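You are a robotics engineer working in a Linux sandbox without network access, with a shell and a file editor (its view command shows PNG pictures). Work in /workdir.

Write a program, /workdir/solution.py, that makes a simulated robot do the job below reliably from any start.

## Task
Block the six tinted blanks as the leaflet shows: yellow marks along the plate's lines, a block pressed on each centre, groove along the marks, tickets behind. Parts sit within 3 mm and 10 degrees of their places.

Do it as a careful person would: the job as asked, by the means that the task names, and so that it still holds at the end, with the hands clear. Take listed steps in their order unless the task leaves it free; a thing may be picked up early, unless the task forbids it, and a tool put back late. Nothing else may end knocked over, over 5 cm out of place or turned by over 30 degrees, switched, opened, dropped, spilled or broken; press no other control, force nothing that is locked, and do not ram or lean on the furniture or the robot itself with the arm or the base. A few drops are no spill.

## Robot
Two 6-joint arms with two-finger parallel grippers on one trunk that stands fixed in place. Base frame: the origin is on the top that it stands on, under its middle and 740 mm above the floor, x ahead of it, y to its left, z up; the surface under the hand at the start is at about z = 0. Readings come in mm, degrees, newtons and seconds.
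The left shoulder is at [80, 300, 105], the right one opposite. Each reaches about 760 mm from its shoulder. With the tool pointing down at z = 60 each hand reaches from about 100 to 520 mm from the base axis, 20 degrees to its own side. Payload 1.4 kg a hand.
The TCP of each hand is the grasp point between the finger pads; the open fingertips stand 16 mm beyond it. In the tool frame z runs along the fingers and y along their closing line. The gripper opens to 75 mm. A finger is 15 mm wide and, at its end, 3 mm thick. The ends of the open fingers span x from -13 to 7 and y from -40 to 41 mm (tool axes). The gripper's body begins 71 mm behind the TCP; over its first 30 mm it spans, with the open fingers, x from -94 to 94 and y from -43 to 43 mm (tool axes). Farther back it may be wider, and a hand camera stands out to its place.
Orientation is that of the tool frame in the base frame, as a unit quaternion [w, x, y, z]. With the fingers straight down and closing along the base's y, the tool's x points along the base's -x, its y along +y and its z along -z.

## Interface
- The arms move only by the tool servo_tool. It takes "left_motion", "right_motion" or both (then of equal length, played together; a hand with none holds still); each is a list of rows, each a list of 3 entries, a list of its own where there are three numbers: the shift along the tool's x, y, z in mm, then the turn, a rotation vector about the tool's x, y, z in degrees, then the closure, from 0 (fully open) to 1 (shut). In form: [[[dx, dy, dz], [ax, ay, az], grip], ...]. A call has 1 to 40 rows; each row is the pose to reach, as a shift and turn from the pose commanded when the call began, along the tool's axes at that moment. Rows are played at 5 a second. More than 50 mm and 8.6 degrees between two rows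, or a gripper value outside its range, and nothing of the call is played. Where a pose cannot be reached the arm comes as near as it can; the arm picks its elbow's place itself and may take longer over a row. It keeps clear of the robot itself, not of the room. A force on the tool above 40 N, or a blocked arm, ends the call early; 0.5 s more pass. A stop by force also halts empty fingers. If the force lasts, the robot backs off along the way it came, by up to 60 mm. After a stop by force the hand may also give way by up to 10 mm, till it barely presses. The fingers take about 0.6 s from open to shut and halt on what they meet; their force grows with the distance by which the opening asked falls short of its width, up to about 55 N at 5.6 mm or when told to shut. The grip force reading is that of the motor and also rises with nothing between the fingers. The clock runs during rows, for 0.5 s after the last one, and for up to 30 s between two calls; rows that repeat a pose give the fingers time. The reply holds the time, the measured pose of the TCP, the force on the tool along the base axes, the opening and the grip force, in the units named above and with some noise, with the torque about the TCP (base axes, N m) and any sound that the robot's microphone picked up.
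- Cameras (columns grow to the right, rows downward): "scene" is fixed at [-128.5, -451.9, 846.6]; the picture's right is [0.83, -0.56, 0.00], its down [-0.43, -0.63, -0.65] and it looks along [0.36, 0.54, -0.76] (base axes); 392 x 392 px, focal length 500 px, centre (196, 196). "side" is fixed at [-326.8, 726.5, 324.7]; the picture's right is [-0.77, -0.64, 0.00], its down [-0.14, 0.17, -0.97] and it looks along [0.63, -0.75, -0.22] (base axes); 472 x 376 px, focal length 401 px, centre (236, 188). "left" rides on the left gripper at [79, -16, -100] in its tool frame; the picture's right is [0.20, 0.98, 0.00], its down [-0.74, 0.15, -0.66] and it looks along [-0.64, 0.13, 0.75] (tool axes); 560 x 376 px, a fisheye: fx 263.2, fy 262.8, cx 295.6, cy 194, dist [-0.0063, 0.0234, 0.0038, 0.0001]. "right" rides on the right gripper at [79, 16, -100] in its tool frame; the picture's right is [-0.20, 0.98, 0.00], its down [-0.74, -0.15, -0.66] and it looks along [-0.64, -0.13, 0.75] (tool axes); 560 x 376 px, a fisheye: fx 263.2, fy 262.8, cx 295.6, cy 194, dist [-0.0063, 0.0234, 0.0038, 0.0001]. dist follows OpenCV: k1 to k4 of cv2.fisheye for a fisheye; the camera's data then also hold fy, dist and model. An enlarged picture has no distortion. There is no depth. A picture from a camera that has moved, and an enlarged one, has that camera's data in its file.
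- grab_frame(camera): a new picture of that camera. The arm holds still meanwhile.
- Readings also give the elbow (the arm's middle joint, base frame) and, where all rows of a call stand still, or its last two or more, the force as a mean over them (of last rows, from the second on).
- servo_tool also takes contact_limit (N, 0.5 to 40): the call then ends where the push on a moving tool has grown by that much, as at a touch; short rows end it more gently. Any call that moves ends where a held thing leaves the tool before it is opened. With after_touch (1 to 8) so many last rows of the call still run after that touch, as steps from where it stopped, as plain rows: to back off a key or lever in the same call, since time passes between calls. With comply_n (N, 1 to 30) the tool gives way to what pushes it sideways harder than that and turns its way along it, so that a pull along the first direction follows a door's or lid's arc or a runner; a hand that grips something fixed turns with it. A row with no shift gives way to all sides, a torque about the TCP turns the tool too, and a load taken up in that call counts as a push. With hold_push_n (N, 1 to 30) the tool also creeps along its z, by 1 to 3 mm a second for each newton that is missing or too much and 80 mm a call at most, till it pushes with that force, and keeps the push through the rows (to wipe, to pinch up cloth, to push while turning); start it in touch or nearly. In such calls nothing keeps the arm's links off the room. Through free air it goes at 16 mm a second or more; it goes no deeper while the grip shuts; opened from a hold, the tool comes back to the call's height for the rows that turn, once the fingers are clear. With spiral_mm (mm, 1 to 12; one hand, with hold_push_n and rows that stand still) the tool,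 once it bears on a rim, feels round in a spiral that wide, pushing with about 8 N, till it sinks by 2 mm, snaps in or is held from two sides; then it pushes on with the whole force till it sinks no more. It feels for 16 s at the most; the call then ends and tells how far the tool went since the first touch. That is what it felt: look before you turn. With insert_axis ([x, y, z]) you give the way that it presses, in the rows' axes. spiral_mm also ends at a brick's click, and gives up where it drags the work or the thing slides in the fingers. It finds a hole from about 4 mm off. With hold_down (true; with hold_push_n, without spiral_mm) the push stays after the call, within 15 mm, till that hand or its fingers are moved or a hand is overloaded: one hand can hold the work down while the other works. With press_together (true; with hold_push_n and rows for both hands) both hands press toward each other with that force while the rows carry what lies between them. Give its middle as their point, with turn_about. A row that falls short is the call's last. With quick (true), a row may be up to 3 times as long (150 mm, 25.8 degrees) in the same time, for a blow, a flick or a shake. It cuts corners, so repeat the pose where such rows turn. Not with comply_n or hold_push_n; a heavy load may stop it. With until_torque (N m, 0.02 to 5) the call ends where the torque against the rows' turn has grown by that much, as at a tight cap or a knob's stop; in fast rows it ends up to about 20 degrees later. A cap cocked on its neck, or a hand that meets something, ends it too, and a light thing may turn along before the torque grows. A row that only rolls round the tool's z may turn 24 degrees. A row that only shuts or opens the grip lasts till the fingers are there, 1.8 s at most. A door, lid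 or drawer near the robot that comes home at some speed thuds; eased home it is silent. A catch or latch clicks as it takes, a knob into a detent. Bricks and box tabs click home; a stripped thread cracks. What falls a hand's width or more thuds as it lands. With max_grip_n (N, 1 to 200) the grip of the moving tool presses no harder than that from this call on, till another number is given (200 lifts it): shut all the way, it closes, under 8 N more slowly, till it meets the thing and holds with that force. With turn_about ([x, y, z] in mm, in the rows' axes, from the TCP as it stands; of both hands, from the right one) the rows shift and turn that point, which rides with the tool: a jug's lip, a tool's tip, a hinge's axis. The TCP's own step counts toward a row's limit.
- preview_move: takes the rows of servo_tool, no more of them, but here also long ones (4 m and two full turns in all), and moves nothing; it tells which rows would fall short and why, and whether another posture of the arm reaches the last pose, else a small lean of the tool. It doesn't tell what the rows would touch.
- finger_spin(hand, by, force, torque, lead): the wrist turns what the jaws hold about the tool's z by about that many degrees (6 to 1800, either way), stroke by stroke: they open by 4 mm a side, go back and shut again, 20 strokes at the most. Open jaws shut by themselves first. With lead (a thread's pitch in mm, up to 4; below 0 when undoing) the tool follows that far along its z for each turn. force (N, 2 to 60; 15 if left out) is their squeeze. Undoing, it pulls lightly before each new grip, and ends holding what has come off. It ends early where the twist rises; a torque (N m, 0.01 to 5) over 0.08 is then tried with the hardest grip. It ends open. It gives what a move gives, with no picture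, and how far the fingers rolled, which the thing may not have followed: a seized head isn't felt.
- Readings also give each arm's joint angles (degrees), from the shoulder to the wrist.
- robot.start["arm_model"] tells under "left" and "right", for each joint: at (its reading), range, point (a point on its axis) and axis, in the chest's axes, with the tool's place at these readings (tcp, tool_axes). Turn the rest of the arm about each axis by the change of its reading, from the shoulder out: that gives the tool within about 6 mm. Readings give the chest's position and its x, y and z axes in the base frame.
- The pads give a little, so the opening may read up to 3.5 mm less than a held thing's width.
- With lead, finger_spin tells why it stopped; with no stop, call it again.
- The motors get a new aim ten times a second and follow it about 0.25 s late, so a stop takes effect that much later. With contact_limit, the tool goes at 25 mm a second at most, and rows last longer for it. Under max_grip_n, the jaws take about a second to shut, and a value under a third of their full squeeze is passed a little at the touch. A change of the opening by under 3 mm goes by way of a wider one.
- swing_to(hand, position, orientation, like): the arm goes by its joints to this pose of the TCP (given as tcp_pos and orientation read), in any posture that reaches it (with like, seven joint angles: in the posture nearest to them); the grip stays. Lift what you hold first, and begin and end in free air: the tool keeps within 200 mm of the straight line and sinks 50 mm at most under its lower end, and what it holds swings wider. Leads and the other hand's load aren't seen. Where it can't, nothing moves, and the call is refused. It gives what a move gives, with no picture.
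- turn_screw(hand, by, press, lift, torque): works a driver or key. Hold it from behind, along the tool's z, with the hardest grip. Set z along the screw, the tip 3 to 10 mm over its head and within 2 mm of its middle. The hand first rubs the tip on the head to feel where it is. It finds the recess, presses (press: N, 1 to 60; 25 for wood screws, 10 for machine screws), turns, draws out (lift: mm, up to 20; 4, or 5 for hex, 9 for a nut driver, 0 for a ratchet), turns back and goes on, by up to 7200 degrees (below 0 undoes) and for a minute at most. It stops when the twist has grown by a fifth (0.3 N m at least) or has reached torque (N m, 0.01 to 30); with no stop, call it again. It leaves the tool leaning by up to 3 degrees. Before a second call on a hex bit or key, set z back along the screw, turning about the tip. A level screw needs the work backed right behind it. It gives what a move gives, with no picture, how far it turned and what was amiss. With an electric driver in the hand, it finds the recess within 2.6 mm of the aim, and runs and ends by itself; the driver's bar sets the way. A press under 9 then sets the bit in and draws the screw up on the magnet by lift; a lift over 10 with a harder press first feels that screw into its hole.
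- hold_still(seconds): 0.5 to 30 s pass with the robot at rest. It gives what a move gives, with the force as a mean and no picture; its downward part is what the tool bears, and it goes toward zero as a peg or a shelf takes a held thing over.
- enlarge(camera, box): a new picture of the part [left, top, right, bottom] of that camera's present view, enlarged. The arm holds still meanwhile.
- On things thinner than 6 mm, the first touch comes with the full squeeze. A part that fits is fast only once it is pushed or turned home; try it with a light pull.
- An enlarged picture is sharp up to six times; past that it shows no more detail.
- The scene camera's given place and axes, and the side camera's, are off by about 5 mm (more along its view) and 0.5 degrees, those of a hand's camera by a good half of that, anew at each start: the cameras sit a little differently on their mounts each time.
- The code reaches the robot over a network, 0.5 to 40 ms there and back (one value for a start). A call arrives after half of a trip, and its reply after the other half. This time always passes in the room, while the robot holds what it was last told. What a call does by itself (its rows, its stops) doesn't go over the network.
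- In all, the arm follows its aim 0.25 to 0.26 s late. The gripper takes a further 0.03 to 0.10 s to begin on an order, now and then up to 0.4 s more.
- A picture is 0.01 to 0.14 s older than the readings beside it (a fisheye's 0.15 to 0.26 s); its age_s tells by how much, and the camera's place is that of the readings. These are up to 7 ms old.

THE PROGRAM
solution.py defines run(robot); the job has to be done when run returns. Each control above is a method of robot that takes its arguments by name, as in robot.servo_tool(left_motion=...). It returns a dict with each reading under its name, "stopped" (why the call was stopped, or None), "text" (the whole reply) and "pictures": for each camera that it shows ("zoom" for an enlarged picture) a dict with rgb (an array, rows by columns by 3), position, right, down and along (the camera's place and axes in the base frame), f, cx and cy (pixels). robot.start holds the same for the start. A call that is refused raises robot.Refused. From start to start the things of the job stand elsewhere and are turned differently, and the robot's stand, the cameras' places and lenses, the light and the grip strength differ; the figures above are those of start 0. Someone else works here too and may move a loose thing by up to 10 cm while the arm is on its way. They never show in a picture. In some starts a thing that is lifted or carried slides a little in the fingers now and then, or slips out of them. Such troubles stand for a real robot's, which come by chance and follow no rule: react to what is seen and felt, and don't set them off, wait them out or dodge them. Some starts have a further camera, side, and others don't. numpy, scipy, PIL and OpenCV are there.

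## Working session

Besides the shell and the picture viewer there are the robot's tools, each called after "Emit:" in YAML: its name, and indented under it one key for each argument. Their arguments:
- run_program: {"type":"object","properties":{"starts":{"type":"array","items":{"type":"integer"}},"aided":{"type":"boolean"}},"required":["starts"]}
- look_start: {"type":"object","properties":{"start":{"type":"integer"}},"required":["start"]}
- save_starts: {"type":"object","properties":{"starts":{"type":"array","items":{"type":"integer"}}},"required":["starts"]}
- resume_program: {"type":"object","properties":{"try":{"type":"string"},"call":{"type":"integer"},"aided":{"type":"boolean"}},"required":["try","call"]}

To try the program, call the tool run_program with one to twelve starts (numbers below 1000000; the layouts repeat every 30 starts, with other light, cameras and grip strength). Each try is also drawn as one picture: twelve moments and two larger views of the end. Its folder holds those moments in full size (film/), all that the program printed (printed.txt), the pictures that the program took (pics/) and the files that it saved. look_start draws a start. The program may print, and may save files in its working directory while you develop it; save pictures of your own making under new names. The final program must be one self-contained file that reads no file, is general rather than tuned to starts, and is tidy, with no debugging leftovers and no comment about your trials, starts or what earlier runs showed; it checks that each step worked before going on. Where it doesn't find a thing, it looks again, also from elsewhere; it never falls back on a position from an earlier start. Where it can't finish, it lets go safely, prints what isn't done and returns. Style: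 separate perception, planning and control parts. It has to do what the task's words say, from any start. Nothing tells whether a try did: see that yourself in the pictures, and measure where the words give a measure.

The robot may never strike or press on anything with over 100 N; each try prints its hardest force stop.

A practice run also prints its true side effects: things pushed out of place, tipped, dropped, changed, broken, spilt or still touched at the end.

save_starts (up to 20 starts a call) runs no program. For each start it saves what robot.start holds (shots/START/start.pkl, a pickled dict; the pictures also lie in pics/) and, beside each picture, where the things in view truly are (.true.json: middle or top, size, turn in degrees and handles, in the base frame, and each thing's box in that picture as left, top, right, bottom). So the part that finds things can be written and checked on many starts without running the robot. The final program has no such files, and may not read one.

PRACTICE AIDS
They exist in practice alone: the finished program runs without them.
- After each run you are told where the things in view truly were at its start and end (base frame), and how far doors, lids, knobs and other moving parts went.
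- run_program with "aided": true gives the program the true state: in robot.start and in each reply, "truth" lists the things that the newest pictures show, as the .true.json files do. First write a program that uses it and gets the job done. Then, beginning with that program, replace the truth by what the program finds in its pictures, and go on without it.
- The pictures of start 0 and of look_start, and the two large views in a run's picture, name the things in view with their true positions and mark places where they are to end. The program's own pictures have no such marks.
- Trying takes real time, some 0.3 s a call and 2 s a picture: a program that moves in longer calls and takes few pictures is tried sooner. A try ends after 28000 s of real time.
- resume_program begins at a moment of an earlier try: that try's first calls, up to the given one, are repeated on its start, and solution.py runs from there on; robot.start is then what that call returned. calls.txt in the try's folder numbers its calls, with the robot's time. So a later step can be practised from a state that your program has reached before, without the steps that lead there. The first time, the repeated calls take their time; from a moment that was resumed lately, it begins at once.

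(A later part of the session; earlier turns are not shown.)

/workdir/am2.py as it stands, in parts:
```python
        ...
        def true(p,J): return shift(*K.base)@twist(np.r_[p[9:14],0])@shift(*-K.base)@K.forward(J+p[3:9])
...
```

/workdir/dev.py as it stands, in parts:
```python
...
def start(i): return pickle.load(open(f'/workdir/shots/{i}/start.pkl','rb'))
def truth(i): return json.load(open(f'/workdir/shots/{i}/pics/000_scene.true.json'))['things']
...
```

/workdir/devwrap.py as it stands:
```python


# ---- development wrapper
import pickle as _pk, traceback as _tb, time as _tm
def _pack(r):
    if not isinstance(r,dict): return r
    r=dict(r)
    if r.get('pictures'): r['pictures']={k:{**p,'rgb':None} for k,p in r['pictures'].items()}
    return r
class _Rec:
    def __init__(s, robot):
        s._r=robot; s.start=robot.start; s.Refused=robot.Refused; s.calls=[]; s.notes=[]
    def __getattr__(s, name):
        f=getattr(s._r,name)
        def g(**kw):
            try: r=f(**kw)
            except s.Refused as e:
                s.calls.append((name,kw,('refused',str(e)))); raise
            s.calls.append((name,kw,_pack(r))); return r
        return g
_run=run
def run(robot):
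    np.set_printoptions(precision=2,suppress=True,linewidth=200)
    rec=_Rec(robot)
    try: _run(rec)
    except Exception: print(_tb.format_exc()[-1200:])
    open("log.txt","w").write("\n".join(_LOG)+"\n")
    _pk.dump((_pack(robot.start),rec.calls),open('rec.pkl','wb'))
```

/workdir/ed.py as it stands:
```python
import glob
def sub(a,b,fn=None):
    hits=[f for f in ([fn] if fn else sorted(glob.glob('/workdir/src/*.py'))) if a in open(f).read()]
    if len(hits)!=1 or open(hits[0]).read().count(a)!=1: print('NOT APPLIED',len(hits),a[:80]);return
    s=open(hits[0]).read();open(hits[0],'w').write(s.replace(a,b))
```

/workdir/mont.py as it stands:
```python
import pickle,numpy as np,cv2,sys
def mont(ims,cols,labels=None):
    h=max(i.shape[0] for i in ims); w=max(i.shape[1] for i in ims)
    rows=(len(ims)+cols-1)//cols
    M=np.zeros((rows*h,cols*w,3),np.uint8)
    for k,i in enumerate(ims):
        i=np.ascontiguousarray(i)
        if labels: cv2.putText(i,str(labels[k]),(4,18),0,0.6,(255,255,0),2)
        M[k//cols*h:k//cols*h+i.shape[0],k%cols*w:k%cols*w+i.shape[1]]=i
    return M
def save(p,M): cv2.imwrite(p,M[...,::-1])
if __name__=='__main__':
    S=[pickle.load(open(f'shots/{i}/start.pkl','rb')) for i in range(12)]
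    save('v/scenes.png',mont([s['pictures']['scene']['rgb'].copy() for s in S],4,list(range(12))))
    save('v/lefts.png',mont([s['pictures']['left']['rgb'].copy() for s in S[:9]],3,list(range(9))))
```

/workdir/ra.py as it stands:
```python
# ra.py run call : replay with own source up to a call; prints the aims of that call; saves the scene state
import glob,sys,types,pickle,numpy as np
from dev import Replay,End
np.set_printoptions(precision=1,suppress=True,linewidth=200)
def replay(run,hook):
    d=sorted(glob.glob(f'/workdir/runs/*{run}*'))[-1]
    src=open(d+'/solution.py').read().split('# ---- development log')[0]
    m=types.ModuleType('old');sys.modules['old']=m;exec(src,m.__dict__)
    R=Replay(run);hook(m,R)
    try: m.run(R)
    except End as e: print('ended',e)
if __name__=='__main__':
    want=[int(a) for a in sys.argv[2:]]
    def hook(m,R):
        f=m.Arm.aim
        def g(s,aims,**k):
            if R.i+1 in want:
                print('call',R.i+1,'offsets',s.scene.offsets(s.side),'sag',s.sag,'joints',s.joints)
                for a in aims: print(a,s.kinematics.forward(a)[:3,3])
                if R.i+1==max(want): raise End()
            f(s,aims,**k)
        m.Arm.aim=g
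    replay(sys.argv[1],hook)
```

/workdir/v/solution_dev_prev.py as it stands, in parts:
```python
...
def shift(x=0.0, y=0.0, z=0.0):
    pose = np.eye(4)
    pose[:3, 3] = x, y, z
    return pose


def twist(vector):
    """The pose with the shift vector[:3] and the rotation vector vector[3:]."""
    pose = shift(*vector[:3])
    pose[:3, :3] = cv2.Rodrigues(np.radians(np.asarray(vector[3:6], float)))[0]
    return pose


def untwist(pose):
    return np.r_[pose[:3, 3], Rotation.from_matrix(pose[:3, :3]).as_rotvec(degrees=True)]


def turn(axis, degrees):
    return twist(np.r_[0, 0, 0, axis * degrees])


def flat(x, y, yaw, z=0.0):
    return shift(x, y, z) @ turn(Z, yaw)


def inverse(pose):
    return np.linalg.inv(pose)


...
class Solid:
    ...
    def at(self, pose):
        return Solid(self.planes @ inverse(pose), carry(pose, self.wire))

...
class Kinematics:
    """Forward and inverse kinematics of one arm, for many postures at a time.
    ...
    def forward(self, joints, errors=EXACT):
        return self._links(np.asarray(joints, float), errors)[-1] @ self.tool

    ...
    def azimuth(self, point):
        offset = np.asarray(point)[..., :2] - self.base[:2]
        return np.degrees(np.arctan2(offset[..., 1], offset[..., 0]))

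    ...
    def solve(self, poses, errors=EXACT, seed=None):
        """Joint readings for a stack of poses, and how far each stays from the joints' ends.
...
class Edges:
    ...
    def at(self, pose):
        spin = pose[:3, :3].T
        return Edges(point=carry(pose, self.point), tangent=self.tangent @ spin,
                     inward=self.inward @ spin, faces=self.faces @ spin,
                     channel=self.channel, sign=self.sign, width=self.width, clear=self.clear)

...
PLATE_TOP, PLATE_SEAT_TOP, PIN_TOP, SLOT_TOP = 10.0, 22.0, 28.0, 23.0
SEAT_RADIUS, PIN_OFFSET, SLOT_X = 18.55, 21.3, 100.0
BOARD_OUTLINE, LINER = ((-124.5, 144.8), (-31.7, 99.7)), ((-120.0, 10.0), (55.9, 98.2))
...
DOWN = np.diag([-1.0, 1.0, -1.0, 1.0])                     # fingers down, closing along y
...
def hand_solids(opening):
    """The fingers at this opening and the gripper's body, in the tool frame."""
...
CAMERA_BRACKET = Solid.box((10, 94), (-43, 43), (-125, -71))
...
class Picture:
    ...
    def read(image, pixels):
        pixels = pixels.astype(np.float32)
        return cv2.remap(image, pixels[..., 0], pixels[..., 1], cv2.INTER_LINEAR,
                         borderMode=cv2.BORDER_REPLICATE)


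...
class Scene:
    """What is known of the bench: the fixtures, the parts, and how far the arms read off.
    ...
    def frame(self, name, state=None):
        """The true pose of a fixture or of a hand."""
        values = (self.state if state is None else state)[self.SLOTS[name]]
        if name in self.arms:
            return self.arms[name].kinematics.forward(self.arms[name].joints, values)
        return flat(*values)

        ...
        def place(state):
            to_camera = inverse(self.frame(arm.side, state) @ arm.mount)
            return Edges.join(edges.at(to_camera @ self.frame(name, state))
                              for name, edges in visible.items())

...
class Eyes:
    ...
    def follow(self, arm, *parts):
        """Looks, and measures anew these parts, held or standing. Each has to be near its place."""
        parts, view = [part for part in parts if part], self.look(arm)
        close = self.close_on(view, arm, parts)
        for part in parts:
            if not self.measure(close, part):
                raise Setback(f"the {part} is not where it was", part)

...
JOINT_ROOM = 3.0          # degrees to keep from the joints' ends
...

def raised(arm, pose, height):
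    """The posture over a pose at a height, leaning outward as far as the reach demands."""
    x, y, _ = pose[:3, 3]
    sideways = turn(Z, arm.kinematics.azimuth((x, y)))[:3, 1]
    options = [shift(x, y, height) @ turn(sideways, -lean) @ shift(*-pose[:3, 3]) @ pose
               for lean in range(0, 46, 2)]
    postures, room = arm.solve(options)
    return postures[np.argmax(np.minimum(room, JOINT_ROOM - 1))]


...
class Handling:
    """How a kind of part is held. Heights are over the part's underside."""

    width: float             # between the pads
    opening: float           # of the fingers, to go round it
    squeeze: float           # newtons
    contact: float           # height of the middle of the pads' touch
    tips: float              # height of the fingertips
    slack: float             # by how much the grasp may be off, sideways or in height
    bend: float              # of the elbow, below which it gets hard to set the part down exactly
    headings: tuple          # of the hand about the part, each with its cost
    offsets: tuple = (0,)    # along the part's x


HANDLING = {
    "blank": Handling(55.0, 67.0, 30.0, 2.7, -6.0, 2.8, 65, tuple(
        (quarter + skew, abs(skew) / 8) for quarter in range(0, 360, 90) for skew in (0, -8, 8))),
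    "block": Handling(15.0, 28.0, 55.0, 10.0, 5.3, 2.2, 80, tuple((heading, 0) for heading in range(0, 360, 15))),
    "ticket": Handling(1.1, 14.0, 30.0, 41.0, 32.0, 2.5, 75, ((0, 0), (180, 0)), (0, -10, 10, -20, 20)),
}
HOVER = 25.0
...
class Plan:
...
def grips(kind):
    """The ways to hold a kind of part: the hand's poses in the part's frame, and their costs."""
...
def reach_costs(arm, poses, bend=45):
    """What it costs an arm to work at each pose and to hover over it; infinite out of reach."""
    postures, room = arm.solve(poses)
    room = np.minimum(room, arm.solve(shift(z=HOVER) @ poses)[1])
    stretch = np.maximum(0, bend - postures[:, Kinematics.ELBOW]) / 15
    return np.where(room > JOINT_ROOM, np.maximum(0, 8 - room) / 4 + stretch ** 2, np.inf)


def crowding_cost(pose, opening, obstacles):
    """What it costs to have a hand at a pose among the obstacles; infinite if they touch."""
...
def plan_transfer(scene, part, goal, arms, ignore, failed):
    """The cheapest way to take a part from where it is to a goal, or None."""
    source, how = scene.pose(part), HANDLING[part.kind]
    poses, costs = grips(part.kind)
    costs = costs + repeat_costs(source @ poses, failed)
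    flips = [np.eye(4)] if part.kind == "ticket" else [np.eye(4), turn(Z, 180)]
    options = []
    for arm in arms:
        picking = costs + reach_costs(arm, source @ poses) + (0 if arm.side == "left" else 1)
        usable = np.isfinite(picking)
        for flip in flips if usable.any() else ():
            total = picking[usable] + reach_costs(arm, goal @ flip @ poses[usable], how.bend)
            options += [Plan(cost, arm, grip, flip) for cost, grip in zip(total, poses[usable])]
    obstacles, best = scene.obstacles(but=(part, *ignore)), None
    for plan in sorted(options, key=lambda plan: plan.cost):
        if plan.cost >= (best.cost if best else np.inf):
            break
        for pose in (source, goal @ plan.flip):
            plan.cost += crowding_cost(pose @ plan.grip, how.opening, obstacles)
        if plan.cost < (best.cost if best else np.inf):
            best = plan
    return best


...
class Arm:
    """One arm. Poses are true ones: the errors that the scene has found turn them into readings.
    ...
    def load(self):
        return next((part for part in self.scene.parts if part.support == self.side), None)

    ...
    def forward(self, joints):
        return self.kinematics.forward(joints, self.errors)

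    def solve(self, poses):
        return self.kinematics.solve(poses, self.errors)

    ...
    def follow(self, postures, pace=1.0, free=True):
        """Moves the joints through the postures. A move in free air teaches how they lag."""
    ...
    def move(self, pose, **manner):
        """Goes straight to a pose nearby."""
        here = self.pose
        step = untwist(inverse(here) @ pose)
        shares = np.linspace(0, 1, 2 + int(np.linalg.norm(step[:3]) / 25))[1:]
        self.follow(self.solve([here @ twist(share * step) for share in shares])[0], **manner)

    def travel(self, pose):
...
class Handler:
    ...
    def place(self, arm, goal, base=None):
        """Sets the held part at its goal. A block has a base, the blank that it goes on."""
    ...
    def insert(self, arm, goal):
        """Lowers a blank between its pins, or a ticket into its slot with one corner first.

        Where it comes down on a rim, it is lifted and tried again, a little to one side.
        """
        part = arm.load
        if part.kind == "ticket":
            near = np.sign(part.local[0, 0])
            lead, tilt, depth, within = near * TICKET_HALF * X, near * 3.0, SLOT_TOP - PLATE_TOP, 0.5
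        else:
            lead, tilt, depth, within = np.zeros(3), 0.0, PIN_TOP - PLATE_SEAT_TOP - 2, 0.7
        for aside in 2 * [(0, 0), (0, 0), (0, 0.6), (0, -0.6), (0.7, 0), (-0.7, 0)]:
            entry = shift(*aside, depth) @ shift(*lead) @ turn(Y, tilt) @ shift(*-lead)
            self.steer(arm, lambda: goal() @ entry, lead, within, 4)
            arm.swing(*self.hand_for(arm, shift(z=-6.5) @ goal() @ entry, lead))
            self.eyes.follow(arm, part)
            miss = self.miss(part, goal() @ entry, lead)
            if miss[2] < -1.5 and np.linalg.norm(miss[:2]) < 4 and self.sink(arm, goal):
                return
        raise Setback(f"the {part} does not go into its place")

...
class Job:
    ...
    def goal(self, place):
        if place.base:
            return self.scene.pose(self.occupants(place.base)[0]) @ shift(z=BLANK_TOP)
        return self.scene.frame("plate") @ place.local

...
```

```bash
cd /workdir && cat > x7.py <<'E'
from dev import *
import re
out=pickle.load(open('runs/030_start14/pv.pkl','rb'))
S=start(14)
class R: start=S
arm=Arm(R,'left',Scene())
rows=[]
for az,lean,z,roll,rs,t in out:
    m=re.search(r'\(row (\d+): ([^;]*);',t)
    if not m: print(lean,z,roll,'ok',t[:60]);continue
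    r=rs[int(m[1])-1];P=flat(60,300,az)@shift(r,0,z)@turn(Y,-lean)@DOWN@turn(Z,roll)
    q=arm.solve(P)[0][0]
    W=np.concatenate([s.at(P).wire for s in hand_solids(52)+[CAMERA_BRACKET]])
    rad=np.linalg.norm(W[:,:2]-[60,300],axis=1)
    print(lean,z,roll,r,m[2][-12:],q.round(),[round(rad[W[:,2]<h].min()) if (W[:,2]<h).any() else 0 for h in (120,150,180,210)])
E
python3 x7.py
```

```text
0 35 0 155 robot's body [ -0. -13. 137.  56.  90.  -0.] [61, 61, 61, 61]
0 35 30 150 robot's body [  7. -15. 138.  57.  90. -23.] [48, 48, 48, 48]
0 35 60 115 robot's body [ 15. -28. 146.  62.  90. -45.] [48, 48, 48, 48]
0 35 90 125 robot's body [ 19. -30. 147.  63.  90. -71.] [31, 31, 31, 31]
0 35 110 135 robot's body [ 19. -32. 148.  64.  90. -91.] [33, 33, 33, 33]
0 35 -30 ok every row is in reach
0 35 -60 115 robot's body [-16. -27. 146.  62.  90.  44.] [48, 48, 48, 48]
0 35 -90 125 robot's body [-19. -30. 147.  63.  90.  71.] [31, 31, 31, 31]
0 60 0 140 robot's body [ -0. -18. 135.  63.  90.  -0.] [136, 46, 46, 46]
0 60 30 135 robot's body [  7. -20. 136.  64.  90. -23.] [111, 34, 34, 34]
0 60 60 115 robot's body [ 15. -29. 141.  68.  90. -45.] [70, 48, 48, 48]
0 60 90 120 robot's body [ 20. -33. 143.  70.  90. -70.] [69, 26, 26, 26]
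0 60 110 130 robot's body [ 20. -34. 143.  71.  90. -90.] [84, 28, 28, 28]
0 60 -30 ok every row is in reach
0 60 -60 115 robot's body [-16. -29. 141.  68.  90.  44.] [70, 48, 48, 48]
0 60 -90 125 robot's body [-20. -32. 142.  69.  90.  71.] [74, 31, 31, 31]
0 100 0 100 robot's body [ -0. -29. 132.  77.  90.  -0.] [97, 97, 7, 7]
0 100 30 ok every row is in reach
0 100 60 105 robot's body [ 17. -32. 133.  79.  90. -43.] [72, 62, 43, 43]
0 100 90 105 robot's body [ 23. -37. 135.  82.  90. -67.] [70, 57, 11, 11]
0 100 110 115 robot's body [ 22. -38. 136.  82.  90. -88.] [78, 70, 14, 14]
0 100 -30 ok every row is in reach
0 100 -60 105 robot's body [-17. -32. 133.  79.  90.  43.] [72, 62, 43, 43]
0 100 -90 110 robot's body [-22. -35. 135.  81.  90.  68.] [75, 62, 16, 16]
0 135 0 ok every row is in reach
0 135 30 ok every row is in reach
0 135 60 ok every row is in reach
0 135 90 105 he shoulder) [ 23. -35. 127.  89.  90. -67.] [76, 72, 59, 11]
0 135 110 120 he shoulder) [ 21. -36. 127.  89.  90. -89.] [91, 85, 76, 19]
0 135 -30 ok every row is in reach
0 135 -60 ok every row is in reach
0 135 -90 105 he shoulder) [-23. -35. 127.  89.  90.  67.] [76, 72, 59, 11]
15 35 0 185 robot's body [ -0. -21. 142.  45.  90.  -0.] [76, 62, 62, 62]
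15 35 30 180 robot's body [  7. -24. 144.  45.  92. -23.] [52, 49, 49, 49]
15 35 60 125 robot's body [ 20. -43. 152.  56.  95. -40.] [41, 39, 39, 39]
15 35 90 135 robot's body [ 25. -45. 154.  57.  96. -65.] [18, 18, 18, 18]
15 35 110 150 robot's body [ 24. -45. 155.  56.  96. -87.] [26, 26, 26, 26]
15 35 -30 125 robot's body [-11. -40. 151.  54.  87.  20.] [10, 5, 5, 5]
15 35 -60 130 robot's body [-20. -41. 152.  55.  85.  41.] [43, 43, 43, 43]
15 35 -90 140 robot's body [-25. -43. 154.  56.  84.  66.] [23, 23, 23, 23]
15 60 0 175 robot's body [ -0. -26. 138.  52.  90.  -0.] [66, 66, 52, 52]
15 60 30 165 robot's body [  8. -29. 141.  54.  92. -22.] [44, 36, 35, 35]
15 60 60 130 robot's body [ 19. -42. 146.  61.  95. -41.] [46, 43, 43, 43]
15 60 90 140 robot's body [ 24. -44. 148.  62.  96. -66.] [29, 23, 23, 23]
15 60 110 150 robot's body [ 24. -46. 150.  62.  96. -87.] [33, 26, 26, 26]
15 60 -30 ok every row is in reach
15 60 -60 130 robot's body [-20. -42. 146.  61.  85.  41.] [46, 43, 43, 43]
15 60 -90 140 robot's body [-25. -44. 148.  62.  84.  66.] [29, 23, 23, 23]
15 100 0 135 robot's body [ -0. -36. 134.  67.  90.  -0.] [126, 26, 26, 12]
15 100 30 130 robot's body [ 10. -38. 135.  68.  93. -20.] [104, 15, 10, 8]
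15 100 60 115 robot's body [ 22. -45. 138.  73.  96. -39.] [72, 40, 36, 30]
15 100 90 120 robot's body [ 30. -48. 140.  75.  97. -61.] [75, 11, 3, 3]
15 100 110 135 robot's body [ 28. -48. 141.  74.  97. -83.] [87, 19, 12, 12]
15 100 -30 ok every row is in reach
15 100 -60 115 robot's body [-22. -45. 138.  73.  84.  38.] [72, 40, 36, 30]
15 100 -90 120 robot's body [-30. -48. 140.  75.  83.  61.] [75, 11, 3, 3]
15 135 0 ok every row is in reach
15 135 30 ok every row is in reach
15 135 60 ok every row is in reach
15 135 90 ok every row is in reach
15 135 110 100 robot's body [ 44. -52. 133.  88. 100. -67.] [72, 55, 14, 14]
15 135 -30 ok every row is in reach
15 135 -60 ok every row is in reach
15 135 -90 100 robot's body [-38. -49. 132.  85.  81.  53.] [74, 58, 9, 9]
-10 35 0 135 robot's body [ -0.  -7. 135.  62.  90.  -0.] [79, 55, 55, 55]
-10 35 30 130 robot's body [  6.  -9. 136.  63.  89. -24.] [60, 42, 42, 42]
-10 35 60 105 robot's body [ 14. -19. 143.  66.  88. -46.] [50, 50, 50, 50]
-10 35 90 115 robot's body [ 17. -22. 144.  68.  87. -73.] [47, 35, 35, 35]
-10 35 110 125 robot's body [ 17. -23. 144.  69.  87. -94.] [68, 37, 37, 37]
-10 35 -30 ok every row is in reach
-10 35 -60 105 robot's body [-14. -19. 143.  66.  92.  46.] [50, 50, 50, 50]
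-10 35 -90 115 robot's body [-17. -22. 144.  68.  93.  73.] [47, 35, 35, 35]
-10 60 0 115 robot's body [ -0. -13. 134.  69.  90.  -0.] [108, 35, 35, 35]
-10 60 30 110 robot's body [  7. -16. 136.  70.  89. -23.] [90, 23, 23, 23]
-10 60 60 105 robot's body [ 14. -21. 138.  72.  88. -46.] [71, 50, 50, 50]
-10 60 90 110 robot's body [ 18. -25. 139.  75.  87. -73.] [71, 30, 30, 30]
-10 60 110 120 robot's body [ 17. -26. 140.  76.  87. -93.] [84, 32, 32, 32]
-10 60 -30 ok every row is in reach
-10 60 -60 105 robot's body [-14. -21. 138.  72.  92.  46.] [71, 50, 50, 50]
-10 60 -90 110 robot's body [-18. -25. 139.  75.  93.  73.] [71, 30, 30, 30]
-10 100 0 ok every row is in reach
-10 100 30 ok every row is in reach
-10 100 60 100 robot's body [ 14. -23. 130.  83.  88. -46.] [70, 68, 58, 47]
-10 100 90 105 robot's body [ 18. -27. 132.  85.  87. -72.] [74, 69, 62, 25]
-10 100 110 110 robot's body [ 18. -29. 132.  87.  87. -92.] [77, 74, 70, 22]
-10 100 -30 ok every row is in reach
-10 100 -60 100 robot's body [-14. -23. 130.  83.  92.  46.] [70, 68, 58, 47]
-10 100 -90 105 robot's body [-18. -27. 132.  85.  93.  72.] [74, 69, 62, 25]
-10 135 0 300 he shoulder) [-0. 25. 74. 91. 90. -0.] [295, 291, 291, 289]
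-10 135 30 300 he shoulder) [  3.  24.  75.  91.  89. -27.] [305, 278, 278, 278]
-10 135 60 300 he shoulder) [  6.  21.  79.  90.  89. -54.] [317, 269, 267, 262]
-10 135 90 300 he shoulder) [  8.  16.  85.  89.  89. -83.] [323, 269, 264, 257]
-10 135 110 300 he shoulder) [   7.   13.   89.   89.   89. -103.] [320, 266, 264, 263]
-10 135 -30 300 he shoulder) [-3. 24. 75. 91. 91. 27.] [305, 278, 278, 278]
-10 135 -60 300 he shoulder) [-6. 21. 79. 90. 91. 54.] [317, 269, 267, 262]
-10 135 -90 300 he shoulder) [-8. 16. 85. 89. 91. 82.] [323, 269, 264, 257]
```

```bash
cd /workdir && cat > mc.py <<'E'
from dev import *
import sys,_sol
pl=pickle.load(open('plates.pkl','rb'));pl[15]=(365,75,0)
rng=np.random.default_rng(1);bad={'blank':0,'block':0,'ticket':0};N=0;worst=[]
for i in range(30):
    S=start(i)
    class R: start=S
    T=truth(i)
    for rep in range(int(sys.argv[1])):
        j=Job(R);sc=j.scene;sc.state=rng.multivariate_normal(np.zeros(31),sc.covariance);d=np.r_[rng.normal(size=2)*10,0]
        sc.state[:3]=np.r_[pl[i][:2],0]+d;N+=1
        def cost(kind,src,place):
            poses,c=grips(kind);goal=sc.frame('plate')@place.local;best=np.inf
            for arm in j.arms:
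                p=c+reach_costs(arm,src@poses);u=np.isfinite(p)
                if u.any():
                    for f in [np.eye(4)]+[turn(Z,180)]*(kind!='ticket'): best=min(best,(p[u]+reach_costs(arm,goal@f@poses[u],HANDLING[kind].bend)).min())
                if best<3: break
            return best
        G=lambda n,z:[flat(*(np.array(t['centre'][:2])+d[:2]),t.get('turn',t.get('turn_deg',t.get('yaw',0))),z) for t in T if t['name']==n]
        C=np.array([[cost('ticket',s,p) for p in j.steps[3]] for s in G('job ticket',7.6)])
        f=(~np.isfinite(C)).sum()/3;bad['ticket']+=f
        o=[round(f,1),C.max().round(1)]
        if len(sys.argv)>2:
            B=G('edging block',9.4)
            for side,step in((1,1),(-1,2)):
                C=np.array([[cost('block',s,p) for p in j.steps[step]] for s in B if (s[1,3]>pl[i][1])==(side>0)]);C=np.minimum(C,1e3);m=C[linear_sum_assignment(C**2)].max();bad['block']+=m>=1e3;o.append(m.round(1))
            B=G('tinted blank',20);C=np.array([[cost('blank',s,p) for p in j.steps[0]] for s in B]);sd=np.array([s[1,3]>pl[i][1] for s in B])
            m=np.array([min(max(a[c],b[c+3]),max(a[c+3],b[c])) for a in C[sd] for b in C[~sd] for c in range(3)]);bad['blank']+=(~np.isfinite(m)).sum()/9;o+=[(~np.isfinite(m)).sum(),m.max().round(1)]
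        if not np.isfinite(o).all() or max(o)>100: print(i,[float(x) for x in o],sc.state[[12,23]].round(1))
print(N,bad)
E
python3 -c "
import json;print(json.load(open('/workdir/shots/0/pics/000_scene.true.json'))['things'][4])"; time python3 mc.py 6
```

```text
{'name': 'job ticket', 'centre': [457.0, 336.0, 33.0], 'size': [60.0, 1.0, 50.0], 'yaw': -86.0, 'tilt': 3, 'foot_top_z': [8.0, 58.0], 'box': [204, 92, 220, 117]}
0 [1.0, inf] [-4.6 -2.2]
0 [0.3, inf] [-2.6 -4.7]
2 [0.3, inf] [-1.9  2.7]
3 [1.3, inf] [-7.1 -5.9]
4 [1.0, inf] [-4.2 -0.8]
8 [0.3, inf] [-1.8 -7.1]
8 [0.3, inf] [-2.4 -6.1]
16 [0.3, inf] [-3.2 -6.5]
19 [0.7, inf] [-1.2 -6.1]
20 [0.3, inf] [-2.9  0.8]
21 [0.3, inf] [-4.  -0.2]
22 [0.3, inf] [3.5 3.7]
22 [1.0, inf] [-2.2  2.5]
22 [0.3, inf] [-2.1 -1.6]
22 [1.0, inf] [-2.8  0.4]
24 [1.3, inf] [-4.3  0.3]
24 [0.3, inf] [-0.9  0.9]
24 [0.3, inf] [-2.3 -1.6]
26 [1.0, inf] [-7.8 -1.3]
27 [1.3, inf] [-3.3  0.9]
28 [1.3, inf] [ 0.8 -2.6]
28 [0.3, inf] [0.2 1.5]
28 [1.0, inf] [-0.8  0.1]
28 [1.7, inf] [-3.6  4.6]
29 [0.3, inf] [-4.4 -0.4]
180 {'blank': 0, 'block': 0, 'ticket': np.float64(18.0)}
real	1m22.657s
user	1m21.811s
sys	0m0.908s
```

```bash
cd /workdir && python3 - <<'E'
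from ed import sub
sub('''    """What it costs an arm to work at each pose and to hover over it; infinite out of reach."""
    postures, room = arm.solve(poses)
    room = np.minimum(room, arm.solve(shift(z=HOVER) @ poses)[1])
    stretch = np.maximum(0, bend - postures[:, Kinematics.ELBOW]) / 15
    return np.where(room > JOINT_ROOM, np.maximum(0, 8 - room) / 4 + stretch ** 2, np.inf)
''','''    """What it costs an arm to work at each pose and just over it; infinite out of reach.

    It is dear to stretch the arm, and to bring its camera near its own foot.
    """
    postures, room = arm.solve(poses)
    room = np.minimum(room, arm.solve(shift(z=HOVER / 2) @ poses)[1])
    stretch = np.maximum(0, bend - postures[:, Kinematics.ELBOW]) / 15
    camera = (arm.kinematics.forward(postures) @ arm.mount)[:, :2, 3] - arm.kinematics.base[:2]
    cramp = np.maximum(0, 100 - np.linalg.norm(camera, axis=1)) / 6
    return np.where(room > JOINT_ROOM, np.maximum(0, 10 - room) / 4 + stretch ** 2 + cramp ** 2, np.inf)
''')
E
time python3 mc.py 6
```

```text
0 [1.0, inf] [-4.6 -2.2]
3 [1.0, inf] [-7.1 -5.9]
19 [0.3, inf] [-1.2 -6.1]
22 [0.3, inf] [-2.2  2.5]
22 [0.3, inf] [-2.8  0.4]
24 [0.7, inf] [-4.3  0.3]
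26 [0.3, inf] [-7.8 -1.3]
27 [0.7, inf] [-3.3  0.9]
28 [0.3, inf] [ 0.8 -2.6]
28 [0.3, inf] [-0.8  0.1]
28 [1.3, inf] [-3.6  4.6]
180 {'blank': 0, 'block': 0, 'ticket': np.float64(6.666666666666666)}
real	1m26.821s
user	1m26.133s
sys	0m0.760s
```

```bash
cd /workdir && python3 - <<'E'
from ed import sub
sub('''    flips = [np.eye(4)] if part.kind == "ticket" else [np.eye(4), turn(Z, 180)]
    options = []
    for arm in arms:
        picking = costs + reach_costs(arm, source @ poses) + (0 if arm.side == "left" else 1)
        usable = np.isfinite(picking)
        for flip in flips if usable.any() else ():
            total = picking[usable] + reach_costs(arm, goal @ flip @ poses[usable], how.bend)
            options += [Plan(cost, arm, grip, flip) for cost, grip in zip(total, poses[usable])]
    obstacles, best = scene.obstacles(but=(part, *ignore)), None
    for plan in sorted(options, key=lambda plan: plan.cost):
        if plan.cost >= (best.cost if best else np.inf):
            break
        for pose in (source, goal @ plan.flip):
            plan.cost += crowding_cost(pose @ plan.grip, how.opening, obstacles)
''','''    options = []
    for arm, angle in itertools.product(arms, how.sways):
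        sway = shift(z=SLOT_DEPTH) @ turn(X, angle) @ shift(z=-SLOT_DEPTH)
        picking = costs + abs(angle) + reach_costs(arm, source @ sway @ poses) + (0 if arm.side == "left" else 1)
        usable = np.isfinite(picking)
        for flip in [turn(Z, yaw) @ sway for yaw in how.flips] if usable.any() else ():
            total = picking[usable] + reach_costs(arm, goal @ flip @ poses[usable], how.bend)
            options += [(Plan(cost, arm, sway @ grip, flip), goal @ flip @ grip)
                        for cost, grip in zip(total, poses[usable])]
    obstacles, best = scene.obstacles(but=(part, *ignore)), None
    for plan, end in sorted(options, key=lambda option: option[0].cost):
        if plan.cost >= (best.cost if best else np.inf):
            break
        plan.cost += sum(crowding_cost(pose, how.opening, obstacles) for pose in (source @ plan.grip, end))
''')
sub('''    offsets: tuple = (0,)    # along the part's x
''','''    flips: tuple = (0, 180)  # the turns in its place that count as right
    offsets: tuple = (0,)    # of the grasp along the part's x
    sways: tuple = (0,)      # by which it can lean about its x in a slot
''')
sub('''((0, 0), (180, 0)), (0, -10, 10, -20, 20)),''','''((0, 0), (180, 0)),
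                       flips=(0,), offsets=(0, -10, 10, -20, 20), sways=(0, -2.7, 2.7)),''')
sub('''SEAT_RADIUS, PIN_OFFSET, SLOT_X = 18.55, 21.3, 100.0''','''SEAT_RADIUS, PIN_OFFSET, SLOT_X, SLOT_DEPTH = 18.55, 21.3, 100.0, SLOT_TOP - PLATE_TOP''')
sub('''near * 3.0, SLOT_TOP - PLATE_TOP, 0.5''','''near * 3.0, SLOT_DEPTH, 0.5''')
sub('''def raised(arm, pose, height):
    """The posture over a pose at a height, leaning outward as far as the reach demands."""
    x, y, _ = pose[:3, 3]
    sideways = turn(Z, arm.kinematics.azimuth((x, y)))[:3, 1]
    options = [shift(x, y, height) @ turn(sideways, -lean) @ shift(*-pose[:3, 3]) @ pose
               for lean in range(0, 46, 2)]
''','''def raised(arm, pose, height):
    """The posture over a pose at a height, leaning outward as far as the reach demands."""
    x, y, _ = pose[:3, 3]
    sideways = turn(Z, arm.kinematics.azimuth((x, y)))[:3, 1]
    options = [shift(x, y, height) @ turn(sideways, -lean) @ shift(*-pose[:3, 3]) @ pose
               for lean in (0, 1, *range(2, 46, 2))]
''')
sub('''        """Goes straight to a pose nearby."""
        here = self.pose
        step = untwist(inverse(here) @ pose)
        shares = np.linspace(0, 1, 2 + int(np.linalg.norm(step[:3]) / 25))[1:]
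        self.follow(self.solve([here @ twist(share * step) for share in shares])[0], **manner)
''','''        """Goes straight to a pose nearby, leaning where the reach demands it."""
        here = self.pose
        step = untwist(inverse(here) @ pose)
        shares = np.linspace(0, 1, 2 + int(np.linalg.norm(step[:3]) / 24))[1:]
        poses = [here @ twist(share * step) for share in shares]
        self.follow([raised(self, pose, pose[2, 3]) for pose in poses], **manner)
''')
sub('''np.minimum(room, JOINT_ROOM - 1))]''','''np.minimum(room, JOINT_ROOM / 2))]''')
s=open('mc.py').read()
s=s.replace("""            for arm in j.arms:
                p=c+reach_costs(arm,src@poses);u=np.isfinite(p)""","""            for arm,a in itertools.product(j.arms,HANDLING[kind].sways):
                poses=shift(z=13)@turn(X,a)@shift(z=-13)@grips(kind)[0]
                p=c+abs(a)+reach_costs(arm,src@poses);u=np.isfinite(p)""")
open('mc.py','w').write(s)
E
time python3 mc.py 6
```

```text
3 [0.3, inf] [-7.1 -5.9]
28 [0.3, inf] [-3.6  4.6]
180 {'blank': 0, 'block': 0, 'ticket': np.float64(0.6666666666666666)}
real	2m40.353s
user	2m39.368s
sys	0m1.060s
```

```bash
cd /workdir && python3 - <<'E'
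from ed import sub
sub('''np.minimum(room, JOINT_ROOM / 2))]''','''np.minimum(room, JOINT_ROOM - 1))]''')
sub('''            batch, before = np.array(aims[first:first + 22]), self.joints
''','''            batch = np.clip(aims[first:first + 22], *(self.kinematics.limits + (0.2, -0.2)).T)
            before = self.joints
''')
E
grep -n "lean in (0, 1" src/*.py; cat al.py; head -40 runs/025_start109/log.txt | cut -c1-150; ls runs/025_start109/pics | head -40 | xargs
```

```text
src/40_plan.py:20:               for lean in (0, 1, *range(2, 46, 2))]
# al.py run call... : replay with own source; draws the align fits of those calls
from ra import *
from dev import draw,mont,save
want=[int(a) for a in sys.argv[2:]];ims=[];L=[]
def hook(m,R):
    last={}
    p=m.Tracer.polish
    def P(s,st): last['fit']=p(s,st);last['t']=s;return last['fit']
    m.Tracer.polish=P
    f=m.Scene.align
    def g(s,arm,pic,*a,**k):
        sd=np.sqrt(np.diag(s.covariance));r=f(s,arm,pic,*a,**k)
        if R.i in want:
            F=last['fit'];print(R.i,r,round(F.share,2),F.state,'\n   sd',sd)
            ims.append(draw(pic,last['t'].place(F.state),F.found,1.16));L.append(f'{R.i} {F.share:.2f}')
        if R.i>=max(want): raise End()
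        return r
    m.Scene.align=g
replay(sys.argv[1],hook)
save('v/al.png',mont(ims,2,L))
cal left True [4.9 0.3 -7.0 0.0 -0.0 -0.1] 0.95
anchor #5 plate True al 0.82 [347 92 0] [353.6 87.3 1.3]
anchor #7 left board True al 0.74 [324 283 -3] [325.9 281.9 -4.3]
  id #9 blank [241 287 20] grey -0.03 0.98
  id #10 blank [326 280 20] brown 0.24 1.00
  id #11 blank [408 274 20] green -0.38 1.00
  id #12 block [231 365 9] red 0.00 0.99
  id #13 block [276 361 9] red 0.00 1.00
  id #14 block [307 354 9] red 0.00 0.99
  id #15 ticket [362 344 8] green -0.49 0.99
  id #16 ticket [432 339 8] grey -0.04 1.00
  id #17 ticket [467 336 8] brown 0.31 1.00
cal right True [0.8 -2.9 3.8 -0.1 -0.1 -0.1] 0.99
  #21 align failed al 0.44
anchor #21 right board False al 0.44 [380 -124 0] [0.0 0.0 0.0]
  #23 align failed al 0.46
anchor #23 right board False al 0.46 [379 -121 0] [0.0 0.0 0.0]
  #25 align failed al 0.40
anchor #25 right board False al 0.40 [380 -124 0] [0.0 0.0 0.0]
  #27 align failed al 0.40
anchor #27 right board False al 0.40 [379 -123 0] [0.0 0.0 0.0]
  #29 align failed al 0.43
anchor #29 right board False al 0.43 [380 -122 0] [0.0 0.0 0.0]
  #33 align failed al 0.42
anchor #33 right board False al 0.42 [375 -122 0] [0.0 0.0 0.0]
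  #35 align failed al 0.48
anchor #35 right board False al 0.48 [372 -113 3] [0.0 0.0 0.0]
  #39 align failed al 0.41
anchor #39 right board False al 0.41 [384 -123 0] [0.0 0.0 0.0]
  #56 align failed al 0.58
anchor #56 right board False al 0.58 [340 435 -6] [0.0 0.0 0.0]
  #61 align failed al 0.44
anchor #61 right board False al 0.44 [378 -122 0] [0.0 0.0 0.0]
anchor #72 plate True al 0.86 [355 82 0] [351.9 83.8 -0.2]
anchor #74 left board True al 0.81 [326 285 -3] [325.7 281.7 -4.3]
  #78 align failed al 0.44
anchor #78 right board False al 0.44 [380 -124 0] [0.0 0.0 0.0]
  #80 align failed al 0.48
anchor #80 right board False al 0.48 [379 -121 0] [0.0 0.0 0.0]
  #82 align failed al 0.38
000_left.json 000_left.png 000_right.json 000_right.png 000_scene.json 000_scene.png 000_side.json 000_side.png 001_scene.json 001_scene.png 005_left.json 005_left.png 006_zoom.json 006_zoom.png 008_left.json 008_left.png 009_left.json 009_left.png 010_zoom.json 010_zoom.png 011_zoom.json 011_zoom.png 012_zoom.json 012_zoom.png 013_zoom.json 013_zoom.png 015_zoom.json 015_zoom.png 016_zoom.json 016_zoom.png 017_zoom.json 017_zoom.png 018_zoom.json 018_zoom.png 019_zoom.json 019_zoom.png 023_right.json 023_right.png 024_zoom.json 024_zoom.png
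```

```bash
cd /workdir && ls && wc -l src/*.py && cat build.sh
```

```text
_sol.py
ac.py
al.py
am.py
am2.py
at.py
b1.py
b2.py
b3.py
b4.py
b5.py
ba.py
ba2.pkl
ba2.py
ba3.pkl
ba3.py
ba4.py
build.sh
c1.py
c2.py
c3.py
c4.py
c5.py
c6.py
c7.py
cam.py
camlib.py
cr.py
dev.py
devlog.py
devwrap.py
dv.pkl
dv.py
dv2.py
ed.py
ends.py
find1.py
g1.py
g2.py
g3.py
h1.py
h2.py
hb
hb1.py
hb2.py
hb3.py
hb4.py
hb5.py
hb6.py
hc
hc1.py
hc3.py
hc6.py
j1.py
j2.py
j3.py
j4.py
j5.py
j6.py
kin.py
kinlib.py
lint.py
mc.py
mk1.py
mont.py
pics
pl1.py
pl2.py
pl3.py
plates.pkl
plot.py
q1.py
q2.py
q3.py
q4.py
q5.py
q6.py
ra.py
ra2.py
ra3.py
reach.py
rp.py
rp2.py
runs
shots
show.py
sm.py
smoke.py
solution.py
src
src_020
src_024
src_025b
start0
t1.py
t2.py
t3.py
t4.py
t5.py
t6.py
t7.py
t8.py
tab.py
tx.py
v
views.pkl
x1.py
x2.py
x3.py
x4.py
x5.py
x6.py
x7.py
xlib.py
zs.py
  223 src/10_geometry.py
   85 src/20_edges.py
  155 src/22_models.py
  195 src/30_trace.py
  237 src/32_scene.py
  139 src/34_spot.py
  193 src/36_eyes.py
  160 src/40_plan.py
  191 src/50_control.py
  163 src/60_handle.py
  246 src/70_job.py
 1987 total
#!/bin/bash
cd /workdir; cat src/*.py $1 devlog.py devwrap.py > solution.py; python3 -c "import ast;ast.parse(open('solution.py').read())"; python3 lint.py
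```

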